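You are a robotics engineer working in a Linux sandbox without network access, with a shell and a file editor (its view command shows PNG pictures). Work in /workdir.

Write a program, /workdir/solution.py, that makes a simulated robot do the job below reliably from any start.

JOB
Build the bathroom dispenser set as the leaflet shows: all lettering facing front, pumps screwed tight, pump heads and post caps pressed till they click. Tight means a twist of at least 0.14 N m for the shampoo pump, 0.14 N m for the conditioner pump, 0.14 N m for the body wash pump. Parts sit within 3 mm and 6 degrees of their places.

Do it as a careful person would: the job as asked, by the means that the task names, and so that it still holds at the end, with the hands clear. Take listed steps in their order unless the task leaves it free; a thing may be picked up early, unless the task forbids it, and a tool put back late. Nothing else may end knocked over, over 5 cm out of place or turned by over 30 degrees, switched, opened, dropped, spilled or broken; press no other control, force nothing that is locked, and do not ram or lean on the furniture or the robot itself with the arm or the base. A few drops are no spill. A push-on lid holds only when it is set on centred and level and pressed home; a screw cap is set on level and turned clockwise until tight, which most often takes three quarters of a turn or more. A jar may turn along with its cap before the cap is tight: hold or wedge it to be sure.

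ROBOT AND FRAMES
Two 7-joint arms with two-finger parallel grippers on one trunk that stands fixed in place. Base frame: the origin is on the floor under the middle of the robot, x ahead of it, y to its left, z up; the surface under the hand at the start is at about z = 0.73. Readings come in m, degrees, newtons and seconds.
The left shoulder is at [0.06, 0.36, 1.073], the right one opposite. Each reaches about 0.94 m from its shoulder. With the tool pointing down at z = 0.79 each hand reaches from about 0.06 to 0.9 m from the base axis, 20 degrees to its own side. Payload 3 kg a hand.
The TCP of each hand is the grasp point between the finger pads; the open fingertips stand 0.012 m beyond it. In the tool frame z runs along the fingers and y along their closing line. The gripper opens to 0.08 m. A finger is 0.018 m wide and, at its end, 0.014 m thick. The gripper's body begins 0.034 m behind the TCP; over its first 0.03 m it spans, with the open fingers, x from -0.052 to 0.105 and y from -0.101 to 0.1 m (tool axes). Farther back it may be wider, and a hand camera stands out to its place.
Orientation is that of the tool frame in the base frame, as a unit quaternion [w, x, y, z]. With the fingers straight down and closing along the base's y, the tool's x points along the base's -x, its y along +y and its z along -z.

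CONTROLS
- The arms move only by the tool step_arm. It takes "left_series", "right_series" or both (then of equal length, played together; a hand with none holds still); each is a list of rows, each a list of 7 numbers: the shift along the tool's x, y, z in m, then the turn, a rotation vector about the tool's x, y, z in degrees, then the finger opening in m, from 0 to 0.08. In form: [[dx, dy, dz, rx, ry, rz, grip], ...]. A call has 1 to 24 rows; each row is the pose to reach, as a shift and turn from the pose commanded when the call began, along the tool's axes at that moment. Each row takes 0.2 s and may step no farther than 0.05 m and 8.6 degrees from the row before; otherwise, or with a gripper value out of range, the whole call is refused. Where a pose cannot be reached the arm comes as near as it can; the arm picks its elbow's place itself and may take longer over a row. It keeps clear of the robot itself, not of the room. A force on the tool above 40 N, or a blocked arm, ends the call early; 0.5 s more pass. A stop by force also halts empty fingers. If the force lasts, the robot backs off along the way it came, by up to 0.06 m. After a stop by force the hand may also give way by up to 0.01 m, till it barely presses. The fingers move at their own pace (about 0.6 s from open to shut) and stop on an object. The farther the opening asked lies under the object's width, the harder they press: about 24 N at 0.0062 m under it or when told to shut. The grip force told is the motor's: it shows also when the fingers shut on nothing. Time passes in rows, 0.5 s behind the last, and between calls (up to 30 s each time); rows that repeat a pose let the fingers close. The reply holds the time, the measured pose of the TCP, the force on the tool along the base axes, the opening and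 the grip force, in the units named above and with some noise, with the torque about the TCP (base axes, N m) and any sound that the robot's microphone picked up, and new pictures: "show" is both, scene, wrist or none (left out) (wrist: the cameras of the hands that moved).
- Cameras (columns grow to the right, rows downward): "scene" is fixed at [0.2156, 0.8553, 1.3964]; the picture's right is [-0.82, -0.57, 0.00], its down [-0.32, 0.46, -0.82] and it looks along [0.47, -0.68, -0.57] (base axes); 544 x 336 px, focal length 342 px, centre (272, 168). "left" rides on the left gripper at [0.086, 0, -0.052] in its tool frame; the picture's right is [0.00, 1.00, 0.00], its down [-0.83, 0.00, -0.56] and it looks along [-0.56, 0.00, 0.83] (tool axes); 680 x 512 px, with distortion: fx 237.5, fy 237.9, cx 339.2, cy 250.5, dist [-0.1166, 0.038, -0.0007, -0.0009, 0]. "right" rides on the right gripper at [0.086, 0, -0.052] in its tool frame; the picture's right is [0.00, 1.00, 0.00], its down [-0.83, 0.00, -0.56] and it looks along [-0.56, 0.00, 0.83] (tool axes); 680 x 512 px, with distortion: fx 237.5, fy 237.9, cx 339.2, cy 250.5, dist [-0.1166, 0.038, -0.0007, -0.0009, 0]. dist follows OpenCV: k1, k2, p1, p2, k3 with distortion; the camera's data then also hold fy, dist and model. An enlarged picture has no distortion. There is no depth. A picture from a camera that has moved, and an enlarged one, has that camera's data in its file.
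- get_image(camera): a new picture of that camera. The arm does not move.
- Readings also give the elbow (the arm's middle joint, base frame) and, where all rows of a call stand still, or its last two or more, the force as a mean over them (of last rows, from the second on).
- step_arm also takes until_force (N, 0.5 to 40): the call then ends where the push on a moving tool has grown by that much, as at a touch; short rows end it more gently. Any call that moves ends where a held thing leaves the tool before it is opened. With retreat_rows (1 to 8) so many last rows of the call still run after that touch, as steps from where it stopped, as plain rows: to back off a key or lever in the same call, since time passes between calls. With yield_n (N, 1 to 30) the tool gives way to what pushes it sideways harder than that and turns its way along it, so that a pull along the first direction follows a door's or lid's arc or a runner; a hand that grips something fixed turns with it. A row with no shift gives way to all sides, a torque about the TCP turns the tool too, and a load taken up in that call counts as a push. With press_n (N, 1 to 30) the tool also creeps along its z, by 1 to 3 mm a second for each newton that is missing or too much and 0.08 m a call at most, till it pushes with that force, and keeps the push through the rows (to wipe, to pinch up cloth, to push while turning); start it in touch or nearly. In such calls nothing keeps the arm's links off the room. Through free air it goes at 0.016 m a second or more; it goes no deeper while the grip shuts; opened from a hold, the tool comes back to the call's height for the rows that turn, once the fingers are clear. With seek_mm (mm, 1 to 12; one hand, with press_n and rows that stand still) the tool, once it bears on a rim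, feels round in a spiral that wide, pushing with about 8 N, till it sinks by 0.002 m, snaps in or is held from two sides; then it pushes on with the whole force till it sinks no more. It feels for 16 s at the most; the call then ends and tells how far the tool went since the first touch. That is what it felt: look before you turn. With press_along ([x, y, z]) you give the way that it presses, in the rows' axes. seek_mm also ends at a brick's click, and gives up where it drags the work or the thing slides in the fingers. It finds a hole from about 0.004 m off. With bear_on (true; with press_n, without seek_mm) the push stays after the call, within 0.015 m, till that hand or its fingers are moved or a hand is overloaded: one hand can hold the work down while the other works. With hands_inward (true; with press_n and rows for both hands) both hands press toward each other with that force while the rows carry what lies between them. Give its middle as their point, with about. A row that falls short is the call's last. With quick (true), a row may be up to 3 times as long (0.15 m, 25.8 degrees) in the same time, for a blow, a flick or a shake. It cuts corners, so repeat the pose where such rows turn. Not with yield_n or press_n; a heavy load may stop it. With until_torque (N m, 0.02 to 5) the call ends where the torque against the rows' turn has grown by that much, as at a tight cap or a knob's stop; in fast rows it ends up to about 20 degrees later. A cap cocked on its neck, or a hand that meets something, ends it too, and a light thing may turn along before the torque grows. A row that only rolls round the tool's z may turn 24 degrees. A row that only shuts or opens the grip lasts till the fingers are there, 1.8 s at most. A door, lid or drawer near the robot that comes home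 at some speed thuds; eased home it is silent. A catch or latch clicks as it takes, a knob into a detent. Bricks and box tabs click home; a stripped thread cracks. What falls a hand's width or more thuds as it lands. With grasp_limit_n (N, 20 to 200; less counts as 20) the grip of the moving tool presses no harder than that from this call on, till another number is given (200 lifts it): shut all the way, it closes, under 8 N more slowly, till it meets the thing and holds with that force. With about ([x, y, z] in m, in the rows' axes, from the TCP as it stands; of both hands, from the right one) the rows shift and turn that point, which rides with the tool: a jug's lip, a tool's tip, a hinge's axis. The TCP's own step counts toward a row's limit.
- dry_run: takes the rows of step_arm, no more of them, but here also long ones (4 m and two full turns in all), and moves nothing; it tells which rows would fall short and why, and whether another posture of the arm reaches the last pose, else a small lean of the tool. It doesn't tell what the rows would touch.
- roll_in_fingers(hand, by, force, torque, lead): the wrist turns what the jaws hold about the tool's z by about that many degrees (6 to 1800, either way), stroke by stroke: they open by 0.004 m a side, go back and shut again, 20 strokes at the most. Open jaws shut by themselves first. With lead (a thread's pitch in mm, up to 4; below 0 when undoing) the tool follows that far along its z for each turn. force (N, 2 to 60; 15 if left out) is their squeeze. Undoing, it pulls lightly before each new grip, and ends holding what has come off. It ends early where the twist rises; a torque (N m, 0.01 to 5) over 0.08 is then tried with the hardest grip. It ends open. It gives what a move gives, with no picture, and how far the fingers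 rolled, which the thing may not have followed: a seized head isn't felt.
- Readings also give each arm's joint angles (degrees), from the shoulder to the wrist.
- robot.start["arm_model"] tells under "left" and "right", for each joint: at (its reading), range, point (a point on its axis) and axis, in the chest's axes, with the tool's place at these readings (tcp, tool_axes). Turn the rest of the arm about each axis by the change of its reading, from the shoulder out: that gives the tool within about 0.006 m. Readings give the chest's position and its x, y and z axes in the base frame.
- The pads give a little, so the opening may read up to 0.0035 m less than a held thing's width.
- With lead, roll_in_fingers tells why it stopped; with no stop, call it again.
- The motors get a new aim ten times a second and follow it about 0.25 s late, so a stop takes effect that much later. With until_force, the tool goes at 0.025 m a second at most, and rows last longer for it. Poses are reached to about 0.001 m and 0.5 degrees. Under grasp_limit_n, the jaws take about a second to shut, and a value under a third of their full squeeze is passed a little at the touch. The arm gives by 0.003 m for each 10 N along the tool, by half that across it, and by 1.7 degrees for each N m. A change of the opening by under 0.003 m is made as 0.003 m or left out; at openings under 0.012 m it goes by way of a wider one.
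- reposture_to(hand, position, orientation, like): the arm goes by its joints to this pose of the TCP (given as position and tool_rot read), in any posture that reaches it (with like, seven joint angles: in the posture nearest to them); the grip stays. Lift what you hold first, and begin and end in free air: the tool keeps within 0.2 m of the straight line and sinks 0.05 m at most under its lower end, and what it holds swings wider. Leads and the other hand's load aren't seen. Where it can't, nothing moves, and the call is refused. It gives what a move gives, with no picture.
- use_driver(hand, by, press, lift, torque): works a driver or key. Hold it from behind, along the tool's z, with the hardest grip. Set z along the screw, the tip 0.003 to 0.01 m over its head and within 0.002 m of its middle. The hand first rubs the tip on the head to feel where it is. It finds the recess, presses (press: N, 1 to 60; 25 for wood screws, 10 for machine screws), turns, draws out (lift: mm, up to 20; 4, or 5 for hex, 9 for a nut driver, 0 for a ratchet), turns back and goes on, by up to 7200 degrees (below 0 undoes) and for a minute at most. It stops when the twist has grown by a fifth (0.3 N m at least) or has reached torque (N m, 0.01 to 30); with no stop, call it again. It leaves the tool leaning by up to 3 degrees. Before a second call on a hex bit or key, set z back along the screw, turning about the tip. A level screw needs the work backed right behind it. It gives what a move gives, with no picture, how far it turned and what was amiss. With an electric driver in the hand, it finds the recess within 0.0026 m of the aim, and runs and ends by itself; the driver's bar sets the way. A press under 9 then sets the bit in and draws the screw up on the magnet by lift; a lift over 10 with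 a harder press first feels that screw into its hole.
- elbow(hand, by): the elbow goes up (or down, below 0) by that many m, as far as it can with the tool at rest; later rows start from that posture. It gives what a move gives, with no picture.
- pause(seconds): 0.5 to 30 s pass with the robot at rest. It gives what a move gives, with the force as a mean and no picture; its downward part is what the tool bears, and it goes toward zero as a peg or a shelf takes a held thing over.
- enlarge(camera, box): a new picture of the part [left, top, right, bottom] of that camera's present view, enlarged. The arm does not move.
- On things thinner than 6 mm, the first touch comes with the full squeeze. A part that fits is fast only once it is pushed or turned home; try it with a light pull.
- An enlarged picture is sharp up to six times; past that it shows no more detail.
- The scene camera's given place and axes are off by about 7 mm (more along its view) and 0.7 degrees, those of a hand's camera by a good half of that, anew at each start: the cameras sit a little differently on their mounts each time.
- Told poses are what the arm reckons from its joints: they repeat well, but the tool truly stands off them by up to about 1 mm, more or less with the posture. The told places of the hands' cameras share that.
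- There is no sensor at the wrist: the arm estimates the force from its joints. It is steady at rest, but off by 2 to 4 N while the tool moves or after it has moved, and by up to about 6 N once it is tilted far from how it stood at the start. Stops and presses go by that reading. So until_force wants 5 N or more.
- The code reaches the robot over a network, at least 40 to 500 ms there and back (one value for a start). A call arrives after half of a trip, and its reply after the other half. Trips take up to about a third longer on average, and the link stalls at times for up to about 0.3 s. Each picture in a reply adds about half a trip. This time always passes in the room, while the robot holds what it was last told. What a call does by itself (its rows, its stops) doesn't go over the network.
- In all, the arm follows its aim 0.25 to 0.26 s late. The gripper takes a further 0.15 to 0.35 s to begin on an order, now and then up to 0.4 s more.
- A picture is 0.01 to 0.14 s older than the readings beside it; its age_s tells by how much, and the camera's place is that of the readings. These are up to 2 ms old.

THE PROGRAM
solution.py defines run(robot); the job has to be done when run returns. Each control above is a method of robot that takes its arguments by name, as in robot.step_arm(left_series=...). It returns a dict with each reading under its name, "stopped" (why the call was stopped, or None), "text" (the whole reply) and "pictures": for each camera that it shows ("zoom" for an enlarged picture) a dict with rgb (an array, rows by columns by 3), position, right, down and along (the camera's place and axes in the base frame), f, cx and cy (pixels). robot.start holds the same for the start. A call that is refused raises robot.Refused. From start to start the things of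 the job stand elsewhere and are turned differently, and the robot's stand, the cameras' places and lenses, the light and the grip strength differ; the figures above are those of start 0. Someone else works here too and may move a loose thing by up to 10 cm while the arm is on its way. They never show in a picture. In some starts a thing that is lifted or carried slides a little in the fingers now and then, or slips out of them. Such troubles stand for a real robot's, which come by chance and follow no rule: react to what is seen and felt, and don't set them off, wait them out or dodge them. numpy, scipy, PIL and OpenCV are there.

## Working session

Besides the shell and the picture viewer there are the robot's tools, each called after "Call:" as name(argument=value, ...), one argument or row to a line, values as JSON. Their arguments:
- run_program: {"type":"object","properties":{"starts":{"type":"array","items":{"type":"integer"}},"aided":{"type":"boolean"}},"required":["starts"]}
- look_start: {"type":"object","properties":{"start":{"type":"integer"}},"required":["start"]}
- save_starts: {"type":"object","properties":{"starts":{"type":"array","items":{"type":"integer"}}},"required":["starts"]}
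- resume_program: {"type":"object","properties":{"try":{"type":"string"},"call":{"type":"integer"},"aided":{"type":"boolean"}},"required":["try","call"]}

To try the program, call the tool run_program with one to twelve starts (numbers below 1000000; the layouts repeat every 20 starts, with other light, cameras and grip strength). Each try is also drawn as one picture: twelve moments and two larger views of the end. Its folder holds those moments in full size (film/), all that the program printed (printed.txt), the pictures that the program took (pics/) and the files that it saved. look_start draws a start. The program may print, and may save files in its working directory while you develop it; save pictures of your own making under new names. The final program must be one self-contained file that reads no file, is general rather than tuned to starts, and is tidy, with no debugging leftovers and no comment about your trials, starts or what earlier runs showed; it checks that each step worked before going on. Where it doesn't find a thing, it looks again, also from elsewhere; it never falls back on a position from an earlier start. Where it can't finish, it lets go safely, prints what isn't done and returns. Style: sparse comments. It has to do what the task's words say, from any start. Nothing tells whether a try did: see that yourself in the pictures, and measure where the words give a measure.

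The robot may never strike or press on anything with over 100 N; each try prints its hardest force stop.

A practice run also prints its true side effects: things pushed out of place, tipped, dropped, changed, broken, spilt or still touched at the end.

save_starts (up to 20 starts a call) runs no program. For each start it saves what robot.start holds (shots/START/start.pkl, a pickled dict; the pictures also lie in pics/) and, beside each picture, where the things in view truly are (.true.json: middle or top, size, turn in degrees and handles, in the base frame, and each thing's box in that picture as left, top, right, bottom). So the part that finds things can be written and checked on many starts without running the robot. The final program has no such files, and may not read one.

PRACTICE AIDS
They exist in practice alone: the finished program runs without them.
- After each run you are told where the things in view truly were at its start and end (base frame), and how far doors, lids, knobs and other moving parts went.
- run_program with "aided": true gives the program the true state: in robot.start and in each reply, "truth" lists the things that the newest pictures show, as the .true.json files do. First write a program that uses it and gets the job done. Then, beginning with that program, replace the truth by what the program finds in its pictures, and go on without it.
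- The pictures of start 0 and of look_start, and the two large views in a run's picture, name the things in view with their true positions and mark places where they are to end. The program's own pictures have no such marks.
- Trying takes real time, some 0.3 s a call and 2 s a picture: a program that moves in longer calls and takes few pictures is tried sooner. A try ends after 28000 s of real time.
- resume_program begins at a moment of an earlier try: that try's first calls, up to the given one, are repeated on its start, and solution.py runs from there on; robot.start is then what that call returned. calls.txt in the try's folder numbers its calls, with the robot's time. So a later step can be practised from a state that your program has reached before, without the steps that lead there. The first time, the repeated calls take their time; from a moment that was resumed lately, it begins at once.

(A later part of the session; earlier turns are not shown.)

```bash
cd /workdir; cut -c1-200 runs/021_start19/printed.txt | head -150; wc -l dev/p*.py
```

```text
== state 363 before conditioner pump
  #363 v0 t751 c0 pick conditioner pump (734.8 -235.7 829.8 y-0.5 t0.0) right 0.010 (0.0 0.0 15.0 y180.0 t180.0) -56 
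  #367 v0 t764 c0 felt   0.6 left [-0.1  0.5 -0.2] 
  #368 v1 t764 c1 sight conditioner pump (735.4 -235.2 829.7 y-0.5 t0.0) 0.861  | err 0.4 -0.2 -0.6 y-0.0 truetilt 0
  #369 v1 t769 c1 felt   0.8 left [ 0.2  0.5 -0.6] 
  #370 v1 t771 c1 gripped   30.600 40.900 
  #373 v1 t779 c1 felt   0.4 left [-0.4 -0.6  0. ] 
  #374 v2 t779 c1 sight conditioner pump (624.3 32.2 960.8 y-2.9 t0.5) 0.844 hold (0.7 0.4 0.2 y0.0 t0.5)  | err 1.5 0.2 -1.5 y0.0 truetilt 0
  #375 v3 t779 c1 sight stand (607.1 29.5 730.3 y-83.0 t0.0) 0.898  | err 0.1 -0.5 -0.2 y0.0 truetilt 0
  #376 v4 t779 c1 sight conditioner bottle (623.3 31.9 742.3 y-83.0 t0.0) 0.839  | err 0.3 -0.1 1.1 y0.0 truetilt 0
  #378 v4 t786 c1 felt   0.6 left [ 0.  -0.1 -1.1] 
  #379 v4 t788 c1 bears   [ 0.2 -0.2 -0.2] [ 0.2 -0.2 -1. ] 0 
  #380 v4 t789 c1 bears   [ 0.6 -0.   1.7] [-0.8 -0.5  2.9] 0 
  #381 v4 t793 c1 bears   [1.2 0.2 2.8] [-1.2 -0.7  3.3] 14 
  #383 v4 t800 c1 bears   [ 0.4  0.1 -0.6] [ 0.2 -1.1 -0.5] 24 
  #384 v4 t801 c1 bears   [ 0.2 -0.  -0.3] [ 1.3 -1.3  0.4] 0 
  #385 v4 t802 c1 bears   [ 0.3  0.2 -0.3] [-0.2 -0.4 -0.4] 0 
  #387 v4 t806 c1 turned   55.891 871.0 [-0.6 -1.2  1.9] 0 
  #394 v4 t833 c2 turned   336.012 869.3 [-0.9  1.9  1.9] 0 
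  #401 v4 t862 c2 turned   615.889 866.8 [-0.2 -0.9 -0.2] 0 
      #407 step_arm {'until_torque': 0.3} stopped: stopped in row 14 (right hand): the torque grew by the amount asked {}
  #407 v4 t885 c2 turned   711.562 866.0 [-0.6 -1.6 -1.5] 1 
      #408 step_arm {'until_torque': 0.3} stopped: stopped in row 3 (right hand): the torque grew by the amount asked {}
  #408 v4 t887 c2 turned   723.566 865.9 [ 0.8 -2.   0.3] 2 
      #409 step_arm {'until_torque': 0.3} stopped: stopped in row 3 (right hand): the torque grew by the amount asked {}
  #409 v4 t888 c3 turned   733.639 865.7 [-0.2 -0.6 -0.4] 3 
  #409 v4 t888 c3 fast conditioner pump  True 
  #412 v5 t892 c3 sight conditioner pump (622.7 31.7 850.8 y-83.0 t0.0) 0.842 placed (-0.2 -0.3 -0.5 y-0.0 t0.0)  | err -0.3 -0.3 -1.5 y0.0 truetilt 0
== state 412 before body wash pump
  #412 v5 t892 c3 pick body wash pump (724.1 -293.0 829.8 y-0.5 t0.0) right 0.010 (0.0 0.0 15.0 y180.0 t180.0) -51 
  #415 v5 t900 c3 felt   0.3 left [-0.9 -0.2 -0.8] 
  #416 v6 t900 c3 sight body wash pump (724.8 -292.3 829.7 y-0.5 t0.0) 0.741  | err -0.2 -0.3 -0.6 y-0.0 truetilt 0
  #417 v6 t905 c3 felt   0.5 left [-1.1  0.2 -0.7] 
  #418 v6 t907 c3 gripped   30.600 40.800 
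  #421 v6 t915 c3 felt   0.4 left [-1.2 -0.8 -0.5] 
  #422 v7 t915 c4 sight body wash pump (630.9 -29.7 960.4 y37.0 t0.4) 0.669 hold (0.1 0.1 0.2 y-0.0 t0.2)  | err 0.9 0.1 -0.9 y-0.0 truetilt 0
  #423 v8 t915 c4 sight stand (607.2 29.8 730.3 y-82.9 t0.0) 0.907  | err 0.2 -0.2 -0.2 y0.1 truetilt 0
  #424 v9 t915 c4 sight body wash bottle (630.9 -29.4 742.3 y-82.9 t0.0) 0.788  | err -0.1 -0.4 1.2 y0.1 truetilt 0
  #426 v9 t922 c4 felt   0.5 left [-0.4 -1.3 -1. ] 
  #427 v9 t924 c4 bears   [ 0.1  0.2 -0.4] [ 0.1 -0.9 -1.3] 0 
  #428 v9 t925 c4 bears   [0.2 0.4 0.2] [ 0.  -0.8  1. ] 0 
  #429 v9 t926 c4 bears   [ 0.4  0.1 -0.2] [-0.3 -0.6 -0.3] 0 
  #430 v9 t928 c4 bears   [ 0.5 -0.  -0.3] [ 0.5 -1.5 -0.3] 0 
  #432 v9 t932 c4 turned   103.742 871.3 [-1.6 -1.2  2.9] 0 
  #439 v9 t960 c4 turned   392.066 868.6 [-2.2 -2.  -1. ] 0 
  #446 v9 t987 c5 turned   680.176 865.8 [-1.7  0.2 -0.7] 0 
      #452 step_arm {'until_torque': 0.3} stopped: stopped in row 5 (right hand): the torque grew by the amount asked {}
  #452 v9 t1007 c5 turned   712.907 865.7 [-0.8 -0.1  0.6] 1 
      #453 step_arm {'until_torque': 0.3} stopped: stopped in row 3 (right hand): the torque grew by the amount asked {}
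  #453 v9 t1008 c6 turned   723.951 865.6 [-0.1 -0.6 -0.5] 2 
      #454 step_arm {'until_torque': 0.3} stopped: stopped in row 3 (right hand): the torque grew by the amount asked {}
  #454 v9 t1010 c6 turned   730.717 865.5 [-0.7  0.  -0.8] 3 
  #454 v9 t1010 c6 fast body wash pump  True 
  #457 v10 t1013 c6 sight body wash pump (630.8 -29.9 850.9 y-82.9 t0.0) 0.789 placed (0.2 0.0 -0.4 y-0.0 t0.0)  | err -0.2 -0.9 -1.5 y-0.0 truetilt 0
== state 457 before shampoo pump head
  #457 v10 t1013 c6 pick shampoo pump head (626.1 -357.9 729.8 y-136.2 t0.0) right 0.150 (0.0 0.0 17.0 y-62.0 t180.0) -63 
  #460 v10 t1029 c7 felt   0.8 left [-0.2  0.1 -0.1] 
  #461 v11 t1029 c7 sight shampoo pump head (626.6 -357.5 729.7 y-133.3 t0.0) 0.734  | err -0.1 -0.4 -0.1 y-0.3 truetilt 0
  #462 v11 t1034 c7 felt   0.7 left [ 0.2  0.1 -0.7] 
  #463 v11 t1036 c7 gripped   22.800 41.100 
  #467 v11 t1051 c9 felt   0.3 left [-0.6  0.8  0.1] 
  #468 v12 t1051 c9 sight shampoo pump head (615.3 95.2 900.7 y-82.5 t0.3) 0.637 hold (-0.9 -0.1 0.1 y0.5 t0.2)  | err 0.5 0.7 -0.2 y-0.5 truetilt 0
  #469 v13 t1051 c9 sight stand (606.9 29.5 729.8 y-82.9 t0.0) 0.890  | err -0.1 -0.5 -0.7 y0.1 truetilt 0
  #470 v14 t1051 c9 sight shampoo pump (615.1 93.4 850.8 y-82.9 t0.0) 0.784  | err 0.1 -0.6 -0.5 y-0.0 truetilt 0
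  #471 v14 t1054 c9 felt   0.3 left [-1.1 -0.7  0.3] 
  #472 v14 t1055 c9 bears   [ 0.1 -0.1 -0.1] [-0.5 -0.4  0.1] 0 
  #473 v14 t1057 c9 bears   [0.1 0.1 0.4] [0.2 0.1 0.3] 0 
  #474 v14 t1058 c9 bears   [0.1 0.1 1.6] [ 0.1 -0.5  1.5] 0 
  #475 v14 t1059 c9 pressed   901.4 [-0.5  0.   4.7]  
  #476 v14 t1061 c9 pressed   900.3 [-1.1 -0.8  8.2]  
  #477 v14 t1062 c9 pressed   899.2 [-0.8 -1.1 11.4]  
      #478 step_arm {} stopped: None {'heard': 'snap'}
  #478 v14 t1063 c9 pressed   895.1 [0.  0.6 8.9] snap 
  #479 v14 t1065 c9 fast shampoo pump head  True 
  #482 v15 t1068 c9 sight shampoo pump head (615.3 93.9 877.9 y-82.4 t0.0) 0.836 placed (-0.8 0.3 0.6 y0.5 t0.0)  | err 0.5 0.3 0.1 y0.6 truetilt 0
== state 482 before conditioner pump head
  #482 v15 t1068 c9 pick conditioner pump head (549.3 -177.5 729.8 y-99.7 t0.0) right 0.000 (0.0 0.0 17.0 y-90.0 t180.0) -75 
  #484 v15 t1079 c10 felt   0.2 left [ 0.   0.3 -0.6] 
  #485 v16 t1079 c10 sight conditioner pump head (549.3 -177.2 729.7 y-98.7 t0.0) 0.736  | err 0.5 -0.4 -0.1 y-0.7 truetilt 0
  #486 v16 t1083 c10 felt   0.8 left [-1.2 -0.2 -0.2] 
  #487 v16 t1085 c10 gripped   22.600 40.900 
  #490 v17 t1091 c10 sight conditioner pump head (622.8 32.4 900.3 y-82.7 t0.3) 0.752 hold (-0.7 0.7 0.0 y0.3 t0.2)  | err 1.1 -0.1 -0.4 y-0.7 truetilt 0
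  #491 v18 t1091 c11 sight stand (607.1 29.6 730.1 y-83.1 t0.0) 0.883  | err 0.1 -0.4 -0.4 y-0.1 truetilt 0
  #492 v19 t1091 c11 sight conditioner pump (623.5 32.2 850.6 y-83.1 t0.0) 0.822  | err 0.5 0.2 -1.8 y-0.0 truetilt 0
  #493 v19 t1095 c11 felt   0.3 left [-0.5 -1.1 -0.7] 
  #494 v19 t1096 c11 bears   [-0.2 -0.2 -0.1] [ 0.1 -0.6 -0.9] 0 
  #495 v19 t1097 c11 bears   [-0.  -0.3  0.2] [ 0.2 -0.8 -0.4] 0 
  #496 v19 t1099 c11 bears   [-0.  -0.4  1. ] [ 0.3 -0.9  2.2] 0 
  #497 v19 t1100 c11 pressed   901.8 [ 0.3 -1.6  5.7]  
  #498 v19 t1101 c11 pressed   899.9 [-1.2 -2.2  7.8]  
  #499 v19 t1103 c11 pressed   899.0 [-2.6 -1.9 10.8]  
      #500 step_arm {} stopped: None {'heard': 'snap'}
  #500 v19 t1104 c11 pressed   895.1 [-1.1 -1.6  8.5] snap 
  #501 v19 t1106 c11 fast conditioner pump head  True 
  #504 v20 t1109 c11 sight conditioner pump head (623.1 32.3 878.2 y-82.1 t0.0) 0.759 placed (-0.8 0.3 0.6 y0.9 t0.0)  | err 0.4 -0.3 0.4 y-0.1 truetilt 1
== state 504 before body wash pump head
  #504 v20 t1109 c11 pick body wash pump head (507.4 -249.3 729.8 y-94.2 t0.0) right 0.000 (0.0 0.0 17.0 y-90.0 t180.0) -63 
  #506 v20 t1120 c11 felt   0.5 left [ 0.  -1.3 -0.3] 
  #507 v21 t1120 c11 sight body wash pump head (505.5 -249.2 729.8 y-93.5 t0.0) 0.659  | err -0.4 -0.5 0.0 y0.5 truetilt 0
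  #508 v21 t1124 c11 felt   0.6 left [ 0.2 -0.6 -0.4] 
  #509 v21 t1126 c11 gripped   22.600 41.200 
  #512 v22 t1133 c12 sight body wash pump head (630.2 -30.4 900.3 y-83.0 t0.2) 0.767 hold (-0.2 -0.7 0.3 y0.1 t0.4)  | err -0.6 -0.8 0.5 y1.0 truetilt 0
  #513 v23 t1133 c12 sight stand (607.2 29.6 730.1 y-83.0 t0.0) 0.881  | err 0.2 -0.4 -0.4 y0.0 truetilt 0
  #514 v24 t1133 c12 sight body wash pump (631.1 -29.7 850.7 y-83.0 t0.0) 0.750  | err 0.1 -0.7 -1.6 y-0.0 truetilt 0
  #515 v24 t1136 c12 felt   0.5 left [ 0.2 -0.2  1.3] 
  #516 v24 t1137 c12 bears   [0.2 0.2 0.6] [ 0.1 -2.5  0.5] 0 
  #517 v24 t1139 c12 bears   [0.2 0.4 0.6] [ 0.5 -1.5  1. ] 0 
  #518 v24 t1140 c12 bears   [0.1 0.4 1.7] [ 0.5 -0.6  3.6] 0 
  #519 v24 t1141 c12 pressed   901.4 [-0.7 -0.4  7.1]  
  #520 v24 t1143 c12 pressed   899.9 [-0.3 -1.1  9.6]  
      #521 step_arm {} stopped: None {'heard': 'snap'}
  #521 v24 t1144 c12 pressed   895.2 [ 0.1 -1.3  6.9] snap 
  #522 v24 t1146 c12 fast body wash pump head  True 
  #525 v25 t1149 c12 sight body wash pump head (631.2 -28.9 878.4 y-83.3 t0.0) 0.734 placed (-1.0 0.7 0.7 y-0.3 t0.0)  | err 0.4 -0.3 0.6 y0.7 truetilt 1
== state 525 before shampoo name plate
  #529 v25 t1164 c14 felt   0.6 left [-0.2 -1.6 -1.5] 
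  #530 v26 t1164 c15 sight shampoo name plate (523.0 321.1 733.7 y-100.3 t0.0) 0.689  | err 1.0 -0.9 -0.3 y0.7 truetilt 0
  #530 v26 t1164 c15 face shampoo name plate (523.0 321.1 733.7 y-100.3 t0.0) 0.177 2660.970 
  #530 v26 t1164 c15 pick shampoo name plate (523.0 321.1 733.7 y-100.3 t0.0) left 0.000 (-0.0 -5.3 33.3 y-90.0 t154.0) 38 
  #532 v26 t1175 c15 felt   0.6 left [-1.7 -1.5 -1.5] 
  #533 v27 t1175 c15 sight shampoo name plate (522.7 322.0 734.0 y-101.7 t0.0) 0.910  | err 0.7 -0.0 -0.0 y-0.7 truetilt 0
  #534 v27 t1179 c15 felt   0.4 left [-3.  -1.4 -2.1] 
  #535 v27 t1182 c15 gripped   48.800 40.800 
  #538 v27 t1196 c16 felt   0.9 left [-2.8 -1.2 -2.7] 
  #539 v28 t1196 c16 sight shampoo name plate (558.1 87.0 762.5 y-82.9 t0.8) 0.921 hold (-0.3 -0.2 0.7 y-0.1 t0.6)  | err 0.9 -0.1 0.5 y-0.9 truetilt 0
  #540 v29 t1196 c16 sight stand (606.9 29.6 730.6 y-82.9 t0.0) 0.678  | err -0.1 -0.4 0.1 y0.1 truetilt 0
  #541 v29 t1199 c16 felt   0.4 left [-2.1 -0.4 -2.1] 
  #542 v29 t1200 c16 bears   [ 0.1 -0.1  0.5] [-2.  -0.3 -2. ] 0 
  #543 v29 t1202 c16 bears   [0.3 0.1 0.6] [-1.4 -0.6 -1.2] 0 
  #544 v29 t1203 c16 bears   [0.3 0.6 0.1] [ 0.1 -0.8 -1.6] 0 
  #545 v29 t1204 c16 bears   [0.2 0.2 0.8] [-0.6 -0.5 -1.4] 0 
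  #545 v29 t1204 c16 fast shampoo name plate  True 
  #548 v30 t1208 c16 sight shampoo name plate (558.4 85.9 742.2 y-82.9 t1.5) 0.920 placed (0.1 -0.2 -0.4 y-0.0 t1.5)  | err 0.8 -0.1 0.2 y0.1 truetilt 0
== state 548 before body wash name plate
  #550 v30 t1219 c18 felt   0.6 left [-1.3 -1.7 -1.2] 
  #551 v31 t1219 c18 sight body wash name plate (538.7 401.9 733.7 y-101.1 t0.0) 0.804  | err 0.7 -1.1 -0.3 y-0.1 truetilt 0
  #551 v31 t1219 c18 face body wash name plate (538.7 401.9 733.7 y-101.1 t0.0) 0.157 4173.425 
  #551 v31 t1219 c18 pick body wash name plate (538.7 401.9 733.7 y-101.1 t0.0) left 0.000 (-0.0 -5.3 33.3 y-90.0 t154.0) 25 
  #553 v31 t1230 c19 felt   0.4 left [-2.5 -1.2 -2.1] 
  #554 v32 t1230 c19 sight body wash name plate (540.2 401.8 733.9 y-101.3 t0.0) 0.821  | err 2.2 -1.2 -0.1 y-0.3 truetilt 0
  #555 v32 t1234 c19 felt   0.7 left [-1.7 -1.1 -2. ] 
  #556 v32 t1236 c19 gripped   49.000 41.100 
  #560 v32 t1253 c20 felt   0.6 left [-2.6 -1.1 -1.8] 
  #561 v33 t1253 c20 sight body wash name plate (572.9 -37.0 762.2 y-83.1 t0.9) 0.906 hold (0.2 -0.8 0.7 y-0.1 t0.8)  | err 0.7 -1.1 0.2 y-0.1 truetilt 0
  #562 v34 t1253 c20 sight stand (607.1 29.1 730.5 y-82.9 t0.0) 0.707  | err 0.1 -0.9 -0.0 y0.1 truetilt 0
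  #563 v34 t1256 c20 felt   0.5 left [-2.5 -1.1 -1.9] 
  #564 v34 t1257 c20 bears   [-0.4  0.2  0.2] [-2.3 -0.4 -1.9] 0 
  #565 v34 t1258 c20 bears   [0.2 0.  0.3] [-1.2  0.5 -1. ] 0 
  #566 v34 t1260 c20 bears   [0.5 0.  0.3] [-1.7  0.1 -1.2] 0 
  #567 v34 t1261 c20 bears   [ 0.5  0.  -0.4] [-1.1 -0.8 -1.8] 0 
   82 dev/p0_head.py
  302 dev/p1_fit.py
   74 dev/p2_parts.py
  251 dev/p3_arm.py
  252 dev/p4_scene.py
  263 dev/p5_bench.py
  159 dev/p6_plan.py
  276 dev/p7_job.py
 1659 total
```

```bash
cd /workdir/dev; cat p7_job.py
```

```text
# ---------------------------------------------------------------- the job

class Job(Planner):

    # ---- taking and leaving

    def pick(self, part, goal):
        """Takes the part up with a grasp that suits goal. Returns the arm."""
        way = self.choose(part, part.pose, goal)
        if way.arm is None:
            raise Trouble(f'the {part.name} is out of reach')
        arm, part.pose = way.arm, way.start
        note('pick', part, part.pose, arm.side, way.cost, show(way.grasp.pose), round(arm.roll(part.pose @ way.grasp.pose)))
        arm.opening = way.grasp.width + OPEN_TO_TAKE
        self.travel(arm, arm.hover(part.pose @ way.grasp.pose))
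        self.locate(arm, part)
        tool = part.pose @ way.grasp.pose
        if arm.feel(tool @ frame(-0.025 * EZ), tool):
            raise Trouble(f'the fingers met something on the way to the {part.name}')
        arm.grip(0)
        note('gripped', None, None, arm.width * 1000, arm.squeeze)
        if not -0.004 < arm.width - way.grasp.width < 0.002:
            raise Trouble(f'the {part.name} was not gripped')
        arm.load, arm.held = part, inv(arm.pose) @ part.pose
        arm.go(raised(arm.aim, part.draw * MM))
        return arm

    def let_go(self, arm):
        part, arm.load = arm.load, None
        part.pose = arm.pose @ arm.held
        arm.grip(arm.width + OPEN_TO_LEAVE + MM)

    def check_hold(self, arm):
        """Looks how the part lies in the fingers."""
        part, T = arm.load, arm.pose @ arm.held
        view, others = arm.look(apply(T, part.shape.corners(0.006))), self.solids()[1:]
        spread = np.array([2e-3, 2e-3, 2e-3, 0.02, 0.02, 0.03 * bool(part.outline)])
        found, share = fit(part.shape, T, [view], spread, CLOSE, others)
        if share < 0.6:
            slid = [arm.pose @ mm(z=z, pitch=pitch) @ arm.held for z in range(-4, 15, 2) for pitch in range(-15, 16, 3)]
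            fits = [fit(part.shape, G, [view], spread, CLOSE, others) for _, G in search(part.shape, slid, [view], 8, 1, others, 4)]
            found, share = max(fits + [(found, share)], key=lambda pair: pair[1])
        note('sight', part, found, share, 'hold', show(inv(T) @ found))
        if share < 0.4:
            raise Trouble(f'the {part.name} does not lie in the fingers as it should')
        arm.held = inv(arm.pose) @ found

    def leaving_pose(self, arm, goal):
        """Of the poses that are the same as goal to the held part, the best one to leave it in."""
        part = arm.load
        grasp = Grasp(0, inv(arm.held), arm.width)
        cost, T = self.easiest(arm, part, goal, grasp, part.depth + 12, OPEN_TO_LEAVE, self.solids())
        return T if np.isfinite(cost) else None

    def shift(self, part, goal):
        """Sets the part down elsewhere on the table."""
        arm = self.pick(part, goal)
        goal = self.leaving_pose(arm, goal)
        self.move(arm, raised(goal, 0.015) @ inv(arm.held), low=True)
        arm.go(goal @ inv(arm.held), step=0.01)
        self.let_go(arm)
        arm.go(arm.hover(arm.aim))
        part.pose = goal
        self.locate(arm, part)

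    def set_up_stand(self):
        aside, spot = self.bottles_in_the_way()
        for bottle in aside:
            self.find_front(bottle)
            self.shift(bottle, self.stopover(bottle, spot @ bottle.goal, (spot, self.stand.pose)))
        if spot is not self.stand.pose:
            self.shift(self.stand, spot)

    # ---- putting a part in

    def check_stand(self, arm, part):
        """Looks where the stand is, and the part that takes this one."""
        view = arm.look(apply(self.stand.pose, STAND.corners(0.002)))
        for span in (0, 8):
            T, share = self.sight(arm, self.stand, (2e-3, 2e-3, 1e-3, 0, 0, 0.01), span, span // 2, view)
            if share > 0.6:
                break
        else:
            raise Trouble('the stand is not where it was')
        self.move_stand(T)
        if part.host:
            T, share = self.sight(arm, part.host, (1e-3, 1e-3, 0, 0, 0, 0), 0)
            if share < 0.4:
                raise Trouble(f'the {part.host.name} is not where it was')
            part.host.pose = T

    def bears(self, arm, T, poses=()):
        """Goes by the poses to T. Returns whether something keeps the hand from getting down there."""
        if arm.play([*poses, T, T, T]):
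            raise Trouble(f'the {arm.side} hand met too much force')
        note('bears', None, None, np.round((arm.pose[:3, 3] - T[:3, 3]) / MM, 1), np.round(arm.force, 1), len(poses))
        return arm.pose[2, 3] - T[2, 3] > 1.4 * MM

    def lower(self, arm, seat, height):
        """Lowers the held part by light steps, and taps round for the way in where it lands on a rim."""
        for up in np.linspace(height, 0, int(np.ceil(height / 2.6)) + 1)[1:]:
            T = raised(seat, up * MM)
            if self.bears(arm, T) and arm.pose[2, 3] - seat[2, 3] > 1.8 * MM:
                T = raised(T, arm.pose[2, 3] - T[2, 3] - 2.8 * MM)
                for radius in (0.7, 1.3, 1.9, 2.5):
                    angles = np.linspace(0, 2 * np.pi, int(8 * radius) + 2)
                    taps = [mm(radius * np.cos(a), radius * np.sin(a), z) @ T for a in angles for z in (1.5, 0)]
                    if not self.bears(arm, T, taps):
                        break
                else:
                    return False
        return True

    def insert(self, arm, part):
        """Brings the held part over its place, looks and lowers it. Returns whether it went in."""
        goal = self.leaving_pose(arm, self.place_of(part))
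        if goal is None:
            raise Trouble(f'the {part.name} cannot be put in as it is held')
        spin, over = inv(self.place_of(part)) @ goal, raised(goal, (part.depth - part.drop + 12) * MM) @ inv(arm.held)
        balls, solids = arm.balls(), self.solids()
        beside = [arm.within_reach(frame(self.stand.pose[:3, :3] @ (0, way * part.aside * MM, up)) @ over)
                  for up in (0.0, 0.04, 0.09) for way in (-1, 1)]
        free = [T for T in beside if part.aside and self.gaps(balls, T, solids).min() > 0.012]
        self.travel(arm, (free + [over])[0])
        self.check_hold(arm)
        self.check_stand(arm, part)
        place = self.place_of(part) @ spin @ inv(arm.held)
        over = raised(place, (part.depth - part.drop + 12) * MM)
        height = (part.rim or part.depth) - part.drop + 2.5
        if free:
            self.move(arm, over, low=True)
        if not arm.feel(raised(over, -0.006), raised(place, height * MM)):
            if self.lower(arm, raised(place, part.proud * MM), height - part.proud):
                return True
        arm.go(raised(arm.aim, over[2, 3] - arm.aim[2, 3]))
        return False

    def press(self, arm):
        """Pushes down till it clicks. Returns whether it did."""
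        for _ in range(9):
            if 'snap' in arm.sounds or arm.force[2] > 30:
                break
            arm.play([raised(arm.aim, -3 * MM)] * 3)
            note('pressed', None, None, f'{arm.pose[2, 3] / MM:.1f}', np.round(arm.force, 1), arm.sounds)
        arm.play([arm.pose] * 4)
        return 'snap' in arm.sounds

    def free_turn(self, arm, T, way):
        """How far the hand can turn from T: clockwise for way 1, back for -1."""
        solids = self.solids(*self.pumps)
        for angle in range(8, 320, 8):
            P = T @ mm(yaw=way * angle)
            if abs(arm.roll(T) - way * angle) > 146 or self.gaps(arm.balls(), P, solids).min() < MM:
                return angle - 8
        return 312

    def regrip(self, arm, T):
        """Lets go of the collar and takes it anew at T, with the hand turned back."""
        arm.grip(arm.width + 7 * MM)
        back = raised(T, 0.016) @ mm(yaw=-self.free_turn(arm, raised(T, 0.016), -1))
        arm.go(raised(arm.aim, 0.016), back, raised(back, -0.016))
        arm.grip(0)

    def screw(self, arm, part):
        """Turns the pump till the twist stops the hand three times running. Returns whether it did."""
        arm.play([raised(arm.aim, -2 * MM)] * 2)
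        arm.load, part.pose = None, arm.pose @ arm.held
        stops, turned = 0, 0.0
        for _ in range(16):
            room = self.free_turn(arm, arm.aim, 1)
            if room < (48 if turned else 16):
                sunk = min(turned * LEAD / 360, part.proud)
                self.regrip(arm, frame(part.pose[:3, 3] + (15 - sunk) * MM * EZ, arm.aim[:3, :3]))
                room = self.free_turn(arm, arm.aim, 1)
            start = arm.aim
            strokes = [start @ mm(z=a * LEAD / 360, yaw=a) for a in range(8, room + 1, 8)]
            stopped = arm.play(strokes + strokes[-1:], until_torque=0.3)
            angle = arm.roll(start) - arm.roll(arm.pose)
            turned += angle
            stops = 0 if not stopped else stops + 1 if angle < 45 else 1
            note('turned', None, None, turned, f'{arm.pose[2, 3] / MM:.1f}', np.round(arm.force, 1), stops)
            if stops == 3 or turned > 1500:
                break
        arm.load = part
        return stops == 3

    def set_upright(self, arm, plate, side):
        """Pushes a plate upright with the shut fingertips; side is 1 if it leans to the rear, else -1."""
        def tips(y, z):
            point = mm(0, side * y, z + 1.5 * side, 90, -33) @ DOWN
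            return self.stand.pose @ plate.goal @ point @ mm(-9 * side, 0, -10.5 + 1.5 * side)

        arm.grip(0)
        self.travel(arm, tips(11, 36))
        arm.feel(tips(11, 26.5), tips(2, 26.5), step=0.002)
        arm.go(tips(7, 27), tips(7, 36), step=0.005)
        arm.opening = 0.06
        self.travel(arm, arm.hover(self.stand.pose @ plate.goal @ plate.grasps[0].pose))

    def inspect(self, arm, part):
        """How the part sits against its place, and the share of its outline that shows."""
        place = self.stand.pose @ part.goal
        view, others = arm.look(apply(place, part.shape.corners(0.005))), self.solids(part)[1:]
        if isinstance(part, Plate):
            guesses = [place @ frame(0.004 * EZ, rot(EX * lean)) @ mm(z=-4) for lean in (0, -0.18, 0.18)]
            spread = (2e-3, 7e-4, 5e-4, 0.1, 0, 0.03)
        else:
            guesses, spread = [place], (2e-3, 2e-3, 2e-3, 0, 0, 0.05 * bool(part.outline))
        T, share = max((fit(part.shape, G, [view], spread, CLOSE, others) for G in guesses), key=lambda pair: pair[1])
        note('sight', part, T, share, 'placed', show(inv(place) @ T))
        return inv(place) @ T, share

    def confirm(self, arm, part):
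        """Looks whether the part sits in its place."""
        D, share = self.inspect(arm, part)
        for _ in range(3):
            if isinstance(part, Plate) and share > 0.5 and tilt_of(D) > 4.5:
                self.set_upright(arm, part, np.sign(D[1, 2]))
                D, share = self.inspect(arm, part)
        part.pose = self.stand.pose @ part.goal @ D
        part.placed = True

    def install(self, part):
        arm = next((arm for arm in self.arms if arm.load is part), None)
        if arm is None:
            self.find_front(part)
            if part.patch and self.choose(part, part.pose, self.place_of(part)).cost > 2:
                self.shift(part, self.stopover(part, self.place_of(part)))
            arm = self.pick(part, self.place_of(part))
        arm.sounds = ''
        if not any(self.insert(arm, part) for _ in range(3)):
            raise Trouble(f'the {part.name} did not go in')
        fast = self.screw(arm, part) if isinstance(part, Pump) else not part.proud or self.press(arm)
        note('fast', part, None, fast)
        self.let_go(arm)
        arm.go(arm.hover(arm.aim))
        self.confirm(arm, part)

    # ---- the whole

    def recover(self):
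        """Backs off and looks over the table anew."""
        for arm in self.arms:
            if apart(arm.aim, arm.home)[0] > 0.01:
                if not arm.load and arm.squeeze > 4:
                    arm.grip(arm.width + OPEN_TO_LEAVE)
                arm.go(arm.hover(arm.aim))
        self.survey()
        self.find_stand()
        if not any(arm.load for arm in self.arms):
            self.take_stock([part for part in self.things if part in self.parts and part.patch and not part.placed])

    def build(self):
        self.survey()
        self.take_stock([self.pump_rack, self.stand])
        for arm in self.arms[::-1]:
            self.calibrate(arm)
        self.take_stock([t for t in self.things if t is not self.stand])
        self.set_up_stand()
        self.assemble()

    def assemble(self):
        for part in self.parts:
            for attempt in range(3):
                if not part.placed:
                    try:
                        self.install(part)
                    except Trouble as trouble:
                        print('TROUBLE', trouble)
                        if attempt == 2:
                            raise
                        self.recover()
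        for arm in self.arms:
            self.travel(arm, arm.home)
```

```bash
cd /workdir/dev; cat p6_plan.py p4_scene.py
```

```text
# ---------------------------------------------------------------- planning

OPEN_TO_TAKE, OPEN_TO_LEAVE = 12 * MM, 8 * MM
Way = collections.namedtuple('Way', 'cost arm grasp start goal')


class Planner(Bench):
    def awkwardness(self, arm, part, T, grasp, lift, play, solids):
        """How near taking or leaving the part at T comes to a limit or a solid; infinite if it can't be done."""
        tool = T @ grasp.pose
        lifted = raised(tool, lift * MM)
        slack = min(arm.slack(tool), arm.slack(lifted))
        if slack < 0:
            return np.inf
        hand, gaps, hover = hand_skin(round(grasp.width + play, 3)), np.inf, arm.hover(tool)
        for P in (tool, (tool + hover) / 2, hover, lifted):
            gaps = np.minimum(gaps, self.gaps(hand, P, solids + [(part.shape, T)], 5 * MM))
            if gaps.min() < 0.3 * MM:
                return np.inf
        return (np.maximum(1 - gaps / (4 * MM), 0) ** 2).sum() + 0.5 * max(1 - slack, 0) ** 2

    def easiest(self, arm, part, T, grasp, lift, play, solids):
        """The least awkward of the poses that are the same as T to the part, with its awkwardness."""
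        best, facing = (np.inf, T), 0.0 if part.symmetry else wrap(yaw_of(self.stand.pose) + 90)
        for P in sorted(twins(T, part.symmetry), key=lambda P: abs(wrap(closing_yaw(P @ grasp.pose) - facing))):
            best = min(best, (self.awkwardness(arm, part, P, grasp, lift, play, solids), P), key=lambda pair: pair[0])
            if best[0] < 0.1:
                break
        return best

    def choose(self, part, start, goal, solids=None, arms=None, enough=0.0):
        """The best way to bring the part from start to goal with one grasp."""
        solids = solids or self.solids(part)
        best = Way(np.inf, None, None, start, goal)
        arms = arms or sorted(self.arms, key=lambda arm: arm.stretch(start @ DOWN))
        for grasp, arm in itertools.product(part.grasps, arms):
            if grasp.dislike + 0.05 < best.cost > enough:
                take, P = self.easiest(arm, part, start, grasp, part.draw, OPEN_TO_TAKE, solids)
                if grasp.dislike + take + 0.05 < best.cost:
                    leave, Q = self.easiest(arm, part, goal, grasp, part.depth + 12, OPEN_TO_LEAVE, solids)
                    best = min(best, Way(grasp.dislike + take + leave, arm, grasp, P, Q), key=lambda way: way.cost)
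        return best

    def place_of(self, part, stand=None):
        """Where the part is to be let go."""
        T = (self.stand.pose if stand is None else stand) @ part.goal
        if part.host and part.host.placed:
            T[:2, 3] = part.host.pose[:2, 3]
        return raised(T, part.drop * MM)

    def rehearse(self, stand):
        """How awkward the whole job would be with the stand at this pose."""
        poses = {thing: thing.pose for thing in self.things if thing.pose is not None} | {self.stand: stand}
        total = 0.0
        for part in self.parts:
            goal = self.place_of(part, stand)
            start = poses.pop(part, goal)
            solids = self.fixtures + [(thing.shape, T) for thing, T in poses.items()]
            cost = np.inf
            for T in twins(start, part.outline) if part.face else [start]:
                if cost > 0.7:
                    cost = min(cost, self.choose(part, T, goal, solids, enough=0.7).cost)
            if cost > 2 and part.patch:
                cost = min(cost, 2 + sum(self.choose(part, T, T, solids, enough=0.7).cost for T in (start, goal)))
            total, poses[part] = total + np.clip(cost - 0.7, 0, 10), stand @ part.goal
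        return total

    def free_spots(self, thing, poses, margin):
        """How far the thing's footprint would be from all else at each pose; zero off the table."""
        others = [t for t in self.things if t is not thing and t.pose is not None]
        P = np.concatenate([apply(t.pose, t.shape.table[::3, :3]) for t in others])
        radii = np.concatenate([t.shape.table[::3, 12] for t in others])
        if self.leaflet is not None:
            foot = apply(self.leaflet, np.arange(-0.21, 0.211, 0.01)[:, None] * EX)
            P, radii = np.concatenate([P, foot]), np.concatenate([radii, np.full(len(foot), 0.01)])
        middle, half = thing.shape.bounds
        room = []
        for T in poses:
            on_table = (np.abs(apply(inv(self.table) @ T, thing.shape.corners()))[:, :2] < self.table_size * MM / 2 - margin).all()
            beyond = np.maximum(np.abs(apply(inv(T), P) - middle) - half, 0)[:, :2]
            room.append(on_table * (np.linalg.norm(beyond, axis=1) - radii).min())
        return np.array(room)

    def carrying_cost(self, T):
        """How awkward it is to bring the stand to T, and how high it has to be lifted for that."""
        way = self.choose(self.stand, self.stand.pose, T, enough=0.8)
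        if way.arm is None:
            return np.inf
        start, goal = (raised(P @ way.grasp.pose, self.stand.draw * MM) for P in (way.start, way.goal))
        balls = loaded_hand(way.grasp.width, STAND, inv(way.grasp.pose))
        vias = self.route(way.arm, start, goal, balls, self.solids(self.stand), 0.0)
        return np.inf if vias is None else way.cost + (max(P[2, 3] for P in vias) - start[2, 3]) * (30 + abs(way.grasp.pose[0, 3]) * 1e4)

    def spot_for_stand(self):
        """The cost of the best pose in which the stand faces the robot and both hands can work on it, and that pose."""
        here = self.stand.pose
        poses = [here] + [mm(x, y, self.level / MM, yaw) for x in range(440, 701, 20) for y in range(-160, 161, 20)
                          for yaw in range(-150, -29, 10)]
        room = self.free_spots(self.stand, poses, 0.02)
        costs = np.array([(wrap(yaw_of(T) + 90) / 50) ** 2 + ((T[0, 3] - 0.52) / 0.13) ** 2 + (T[1, 3] / 0.15) ** 2
                          + 2 * apart(T, here)[0] for T in poses]) + 3 * np.maximum(1 - room / 0.05, 0) ** 2
        costs[1:][room[1:] < 0.012] = np.inf
        costs[0] -= 1.0
        best, tried = (np.inf, here), []
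        for k in np.argsort(costs):
            T = poses[k]
            if costs[k] + 0.5 >= best[0] or len(tried) > 11:
                break
            if all(apart(T, O)[0] > 0.035 or apart(T, O)[1] > 15 for O in tried):
                tried.append(T)
                cost = costs[k] + (self.carrying_cost(T) if k else 0.0)
                if cost + 0.3 < best[0]:
                    total = self.rehearse(T)
                    note('spot', self.stand, T, costs[k], room[k], cost - costs[k], total)
                    best = min(best, (cost + total, T), key=lambda pair: pair[0])
        return best

    def bottles_in_the_way(self):
        """The bottles to be set aside so that the stand can be turned, and the stand's spot."""
        poses = {bottle: bottle.pose for bottle in self.bottles}
        cost, spot = self.spot_for_stand()
        near = sorted(poses, key=lambda bottle: apart(bottle.pose, self.stand.pose)[0])
        aside = []
        for count, bottle in enumerate(near, 1):
            if cost < 4 or apart(bottle.pose, self.stand.pose)[0] > 0.25:
                break
            bottle.pose = None
            without = self.spot_for_stand()
            if without[0] + 1.5 * (count - len(aside)) < cost:
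                (cost, spot), aside = without, near[:count]
        for bottle, T in poses.items():
            bottle.pose = T
        return aside, spot

    def stopover(self, part, goal, away_from=()):
        """A free pose on the table by which the part can get to goal."""
        def reached(A, B):
            return any(max(arm.stretch(T @ part.grasps[0].pose) for T in (A, B)) < reach for arm in self.arms)

        reach = max(0.69, *(min(arm.stretch(T @ part.grasps[0].pose) for arm in self.arms) + 0.001 for T in (part.pose, goal)))
        spots = [mm(x, y, self.level / MM) for x in range(400, 781, 20) for y in range(-420, 481, 30)]
        spots = [T for T in spots if reached(part.pose, T) and reached(T, goal) and all(apart(T, O)[0] > 0.21 for O in away_from)]
        room = self.free_spots(part, spots, 0.03)
        costs = [apart(T, part.pose)[0] + 2 * max(T[0, 3] - 0.62, 0) + 8 * max(0.06 - r, 0) for T, r in zip(spots, room)]
        solids, best = self.solids(part), (np.inf, None)
        for k in [k for k in np.argsort(costs) if room[k] > 0.02][:15]:
            for yaw in turns(part.symmetry, 30):
                T = spots[k] @ mm(yaw=yaw)
                cost = self.choose(part, T, goal, solids, enough=0.3).cost
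                if cost < best[0]:
                    cost += self.choose(part, part.pose, T, solids, enough=0.3).cost
                    best = min(best, (cost, T), key=lambda pair: pair[0])
            if best[0] < 1.5:
                break
        if best[1] is None:
            raise Trouble(f'no way was found to bring the {part.name} to its place')
        return best[1]


# ---------------------------------------------------------------- the things of the job

# Tints against the table's: log red/green, log blue/green, their tolerance, least and most log brightness.
TABLE, DARK, LIGHT = (0, 0, 0.05, -0.8, 0.5), (0.125, -0.07, 0.06, -4, -0.25), (0.135, -0.1, 0.075, -0.5, 2)
GOLD, WOOD = (0.27, -0.65, 0.3, -2, 2), (0.36, -0.45, 0.14, -1.5, 1)
BROWN, GREEN = (0.62, -0.45, 0.24, -4, -0.3), (-0.14, -0.38, 0.13, -2, 0.3)
SILVER = (0.1, -0.06, 0.08, -0.1, 2)


Grasp = collections.namedtuple('Grasp', 'dislike pose width')


def grasps(width, z, yaws=(0,), pitches=(0,), y=0.0, ahead=0.0, dislike=0.0):
    """Tool poses in a part's frame; ahead is away from the camera's side, and a pitch above zero raises the camera."""
    return [Grasp(dislike + abs(pitch) / 40, mm(0, y, z, yaw) @ mm(ahead, pitch=pitch) @ DOWN, width * MM)
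            for pitch in pitches for yaw in yaws]


class Thing:
    """Lengths are in millimetres, angles in degrees; a symmetry of 0 means round."""
    patch = None    # length, width and heights of a level area of its colour
    outline = 360   # symmetry of its outline
    symmetry = 360  # symmetry that its place allows
    rest = 0.0      # its height over the table
    draw = 10.0     # lift that takes it clear of where it is kept
    depth = 0.0     # how far it goes into its place
    rim = None      # the last part of that way, which is a close fit, if not all of it
    proud = 0.0     # how far over its place it rests till it is pressed or screwed
    drop = 0.0      # how far over its place it is let go
    aside = 0.0     # how far it is held aside so as not to hide the stand
    face = None     # its lettering: half width, y, lowest and highest z

    def __init__(self, name, colour, goal=None, host=None):
        self.name, self.colour, self.goal, self.host = name, colour, goal, host
        self.pose, self.placed, self.fronts = None, False, [0]

    def solid(self):
        return self.shape, self.pose


class Stand(Thing):
    shape, patch, draw = STAND, (240, 100, 5), 15.0
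    grasps = (grasps(57.6, 32, (0, 180), (15, 22), y=16.3) + grasps(57.6, 32, (0, 180), y=16.3, ahead=24, dislike=1.0)
              + grasps(57.6, 32, (0, 180), y=16.3, ahead=38, dislike=1.5))


class Bottle(Thing):
    shape, patch, outline, depth, aside, face = BOTTLE, (46, 46, 70, 17), 90, 23.0, 60.0, (10, -24, 46, 78)
    grasps = grasps(48, 92.5, (0, 180, 90, 270), (0, -15, 15, -30, 30))


class Bar(Thing):
    shape, patch, outline, symmetry, rest, depth, aside = BAR, (240, 40, 17), 180, 180, 12.0, 25.5, 110.0
    grasps = grasps(40, 11) + grasps(40, 13, pitches=(-15, 15))


class Cap(Thing):
    shape, patch, outline, symmetry, depth, proud = CAP, (16, 16, 5), 0, 0, 11.5, 1.5
    grasps = grasps(18, 16) + grasps(18, 17, pitches=(-20, 20, 35), dislike=0.4)


class Pump(Thing):
    shape, outline, symmetry, draw, depth, rim, proud = PUMP, 0, 0, 100.0, 97.0, 13.0, 6.0
    grasps = grasps(31, 15)


class Head(Thing):
    shape, patch, depth, proud = HEAD, (22, 22, 17), 10.5, 6.5
    grasps = (grasps(24, 17, (90,)) + grasps(24, 17, (62, 118, 270, 242, 298), dislike=0.15)
              + grasps(47.8, 17, (0, 180), (0, -20, 20), y=-11.9, dislike=0.5)
              + grasps(24, 18, (90, 270, 62, 118, 242, 298), (-20, 20, 35), dislike=0.4))


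class Plate(Thing):
    shape, outline, draw, depth, face = PLATE, 180, 25.0, 7.3, (18, -2, 12, 24)
    grasps = [Grasp(abs(pitch + 26) / 20, mm(0, 0, 22.5, 90, pitch) @ mm(z=12) @ DOWN, 50 * MM) for pitch in (-26, -23, -30)]


class PumpRack(Thing):
    shape, patch, outline = PUMP_RACK, (190, 44, 5, 96), 180
    slots = [mm(58.3 * k, 0, 100) for k in (-1, 0, 1)]
    tops = np.array([(11 * np.cos(a), 11 * np.sin(a), 16) for a in np.arange(0, 6.2, 0.2)]) * MM


class PlateRack(Thing):
    shape, patch, outline = PLATE_RACK, (230, 34, 5), 180
    slots = [mm(82 * k, 0, 4) for k in (-1, 0, 1)]
    tops = np.array([(x, 0, 27) for x in range(-20, 21, 2)]) * MM


class BarRest(Thing):
    shape = BAR_REST


def turns(period, step):
    return np.arange(0, period, step) if period else [0]


def twins(T, symmetry):
    """The poses that are the same as T to a thing of this symmetry."""
    return [T @ mm(yaw=a) for a in range(0, 360, symmetry or 20)]


# ---------------------------------------------------------------- finding them

def tint(rgb):
    log = np.log(rgb + 6.0)
    return np.stack([log[..., 0] - log[..., 1], log[..., 2] - log[..., 1], log.mean(-1)], -1)


def tints(view, P):
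    return tint(sample(view.tone(), view.project(P))) - view.lens.table


def is_colour(t, colour):
    a, b, tolerance, low, high = colour
    return (np.hypot(t[..., 0] - a, t[..., 1] - b) < tolerance) & (t[..., 2] > low) & (t[..., 2] < high)


def table_tint(views, level):
    """The tint of the table, the bluest large surface ahead of the robot."""
    P = np.array([(x, y, level) for x in np.arange(0.45, 0.85, 0.01) for y in np.arange(-0.4, 0.4, 0.01)])
    t = np.concatenate([tint(sample(v.tone(), v.project(P[v.shows(P)]))) for v in views])
    blue = t[:, 1] - t[:, 0]
    return np.median(t[np.abs(blue - np.percentile(blue, 85)) < 0.05], 0)


def nearest(views, point, count=3):
    showing = [view for view in views if view.shows(point[None], 25)[0]]
    return sorted(showing, key=lambda view: np.linalg.norm(view.eye() - point))[:count]


def face_points(face, T):
    half, y, low, high = face
    return apply(T, np.array([[(x, y, z) for x in np.arange(-half, half + 1)] for z in np.arange(low, high + 1)]) * MM)


def faces(eye, face, T, others):
    """How squarely the face shows from eye; 0 where it is hidden."""
    P = face_points(face, T)[::4, ::4].reshape(-1, 3)
    if any(shape.hides(apply(inv(O), P), apply(inv(O), eye)).any() for shape, O in others):
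        return 0.0
    return max(0.0, unit(eye - P.mean(0)) @ -T[:3, 1])


def lettering(view, face, T):
    """Contrast of fine detail on the face."""
    tone = np.log(sample(view.tone(), view.project(face_points(face, T))).mean(-1) + 14)
    return (ndimage.gaussian_filter(tone, 0.8) - ndimage.gaussian_filter(tone, 2.5))[3:-3, 3:-3].std()


class Plan:
    """The table from above, cell by cell, as the survey pictures show it."""
    CELL, CORNER, SIZE = 3 * MM, np.array([0.22, -0.75]), (300, 510)

    def __init__(self, views, level):
        self.views, self.level, self._layers, self.known = views, level, {}, []
        self.cells = np.stack(np.meshgrid(*map(np.arange, self.SIZE), indexing='ij'), -1) * self.CELL + self.CORNER
        self.unexplained = [np.ones(v.size[::-1], np.uint8) for v in views]
        self.open = np.ones(self.SIZE, bool)

    def inside(self, T, length, width):
        Q = (self.cells - T[:2, 3]) @ rot(EZ * np.radians(yaw_of(T)))[:2, :2]
        return (np.abs(Q) < np.array([length, width]) * MM / 2).all(-1)

    def explain(self, shape, T):
        """Leaves the pixels of a known thing out of later searches."""
        self.known.append((shape, T))
        for view, mask in zip(self.views, self.unexplained):
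            for hull in shape.hulls:
                P = apply(T, hull + 2.5 * MM * np.sign(hull - hull.mean(0)))
                if apply(inv(view.pose()), P)[:, 2].min() > 0.02:
                    cv2.fillConvexPoly(mask, cv2.convexHull(np.int32(view.project(P).round())), 0)

    def share(self, height, colour, other=False):
        """For each cell, the share of the views that show the colour (or any other) at this height over it."""
        if height not in self._layers:
            P = np.c_[self.cells.reshape(-1, 2), np.full(np.prod(self.SIZE), self.level + height * MM)]
            seen = [(v, np.nonzero(v.shows(P, hand=False))[0]) for v in self.views]
            self._layers[height] = [(i, np.int32(v.project(P[i]).round()), tints(v, P[i])) for v, i in seen]
        votes, count = np.zeros((2, np.prod(self.SIZE)), np.float32)
        for (i, uv, t), mask in zip(self._layers[height], self.unexplained):
            free = mask[uv[:, 1], uv[:, 0]]
            votes[i] += free * (is_colour(t, colour) != other)
            count[i] += free
        return (votes / np.maximum(count, 1.2)).reshape(self.SIZE)

    def peaks(self, image, template, radius, yaws, keep):
        """Where template(x, y) fits the image best: (score, x, y, yaw)."""
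        ticks = np.arange(-int(radius * MM / self.CELL), int(radius * MM / self.CELL) + 1) * self.CELL / MM
        u, v = np.meshgrid(ticks, ticks, indexing='ij')
        scores = []
        for a in np.radians(yaws):
            kernel = np.float32(template(u * np.cos(a) + v * np.sin(a), v * np.cos(a) - u * np.sin(a)))
            scores.append(cv2.filter2D(np.float32(image), -1, kernel / kernel[kernel > 0].sum()))
        best, turn = np.max(scores, 0), np.argmax(scores, 0)
        found = []
        while len(found) < keep and best.max() > 0.25:
            i = np.unravel_index(best.argmax(), best.shape)
            found.append((best[i], *(self.cells[i] / MM), yaws[turn[i]]))
            best[np.linalg.norm(self.cells - self.cells[i], axis=-1) < 1.5 * radius * MM] = 0
        return found

    def find_table(self):
        """The middle of the table's top and its size."""
        blobs, _ = ndimage.label(ndimage.binary_opening(self.share(0, TABLE) > 0.2, iterations=3))
        top = self.cells[blobs == 1 + np.bincount(blobs.ravel())[1:].argmax()]
        middle, size, angle = cv2.minAreaRect((top / MM).astype(np.float32))
        return mm(*middle, self.level / MM, wrap(angle, 90)), np.array(size if abs(wrap(angle, 180)) < 45 else size[::-1])

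    def find_leaflet(self):
        """The foot of the leaflet, by the piece of the table that it covers, or None."""
        def template(x, y):
            inner, outer = (abs(x) < 210) & (y > 0) & (y < 130), (abs(x) < 235) & (y > -25) & (y < 130)
            return inner - 1.5 * (outer & ~inner)

        covered = (self.share(0, TABLE) <= 0.2) & self.open
        for score, x, y, yaw in self.peaks(covered, template, 270, np.arange(-110, -69), 1):
            if score > 0.6:
                return mm(x, y, self.level / MM, yaw)
        return None

    def find(self, thing):
        """The thing's pose by its colour and outline, or None."""
        length, width, *heights = thing.patch
        image = self.open * self.share(heights[0], thing.colour)
        for height in heights:
            image *= self.share(height, TABLE, other=True) ** 2
        long = length > width

        def template(x, y):
            return (np.maximum(abs(x / length), abs(y / width)) if long else np.hypot(x, y) / length) < 0.5

        best = (1.0, None)
        for score, x, y, yaw in self.peaks(image, template, 0.6 * length, turns(180 * long, 4), 7):
            yaws = [yaw + a + d for a in turns(thing.outline, 180) for d in range(-6, 7, 2)] if long else turns(thing.outline, 9)
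            poses = [mm(x, y, self.level / MM + thing.rest, a) for a in yaws]
            views = nearest(self.views, poses[0][:3, 3])
            if views and score + 0.9 > best[0]:
                T = search(thing.shape, poses, views, 6 + length / 16, 2, self.known)[0][1]
                T, share = fit(thing.shape, T, views, reach=(3, 2, 1.5), others=self.known)
                best = max(best, (score + share, T), key=lambda pair: pair[0])
        return best[1]

    def find_in(self, rack):
        """Poses and tints of what stands in a rack's slots, fronts taken to face the robot."""
        T = min(twins(rack.pose, 180), key=lambda T: -T[0, 1])
        poses = [T @ slot for slot in rack.slots]
        return [(P, np.median(np.concatenate([tints(v, apply(P, rack.tops)) for v in nearest(self.views, P[:3, 3])]), 0))
                for P in poses]
```

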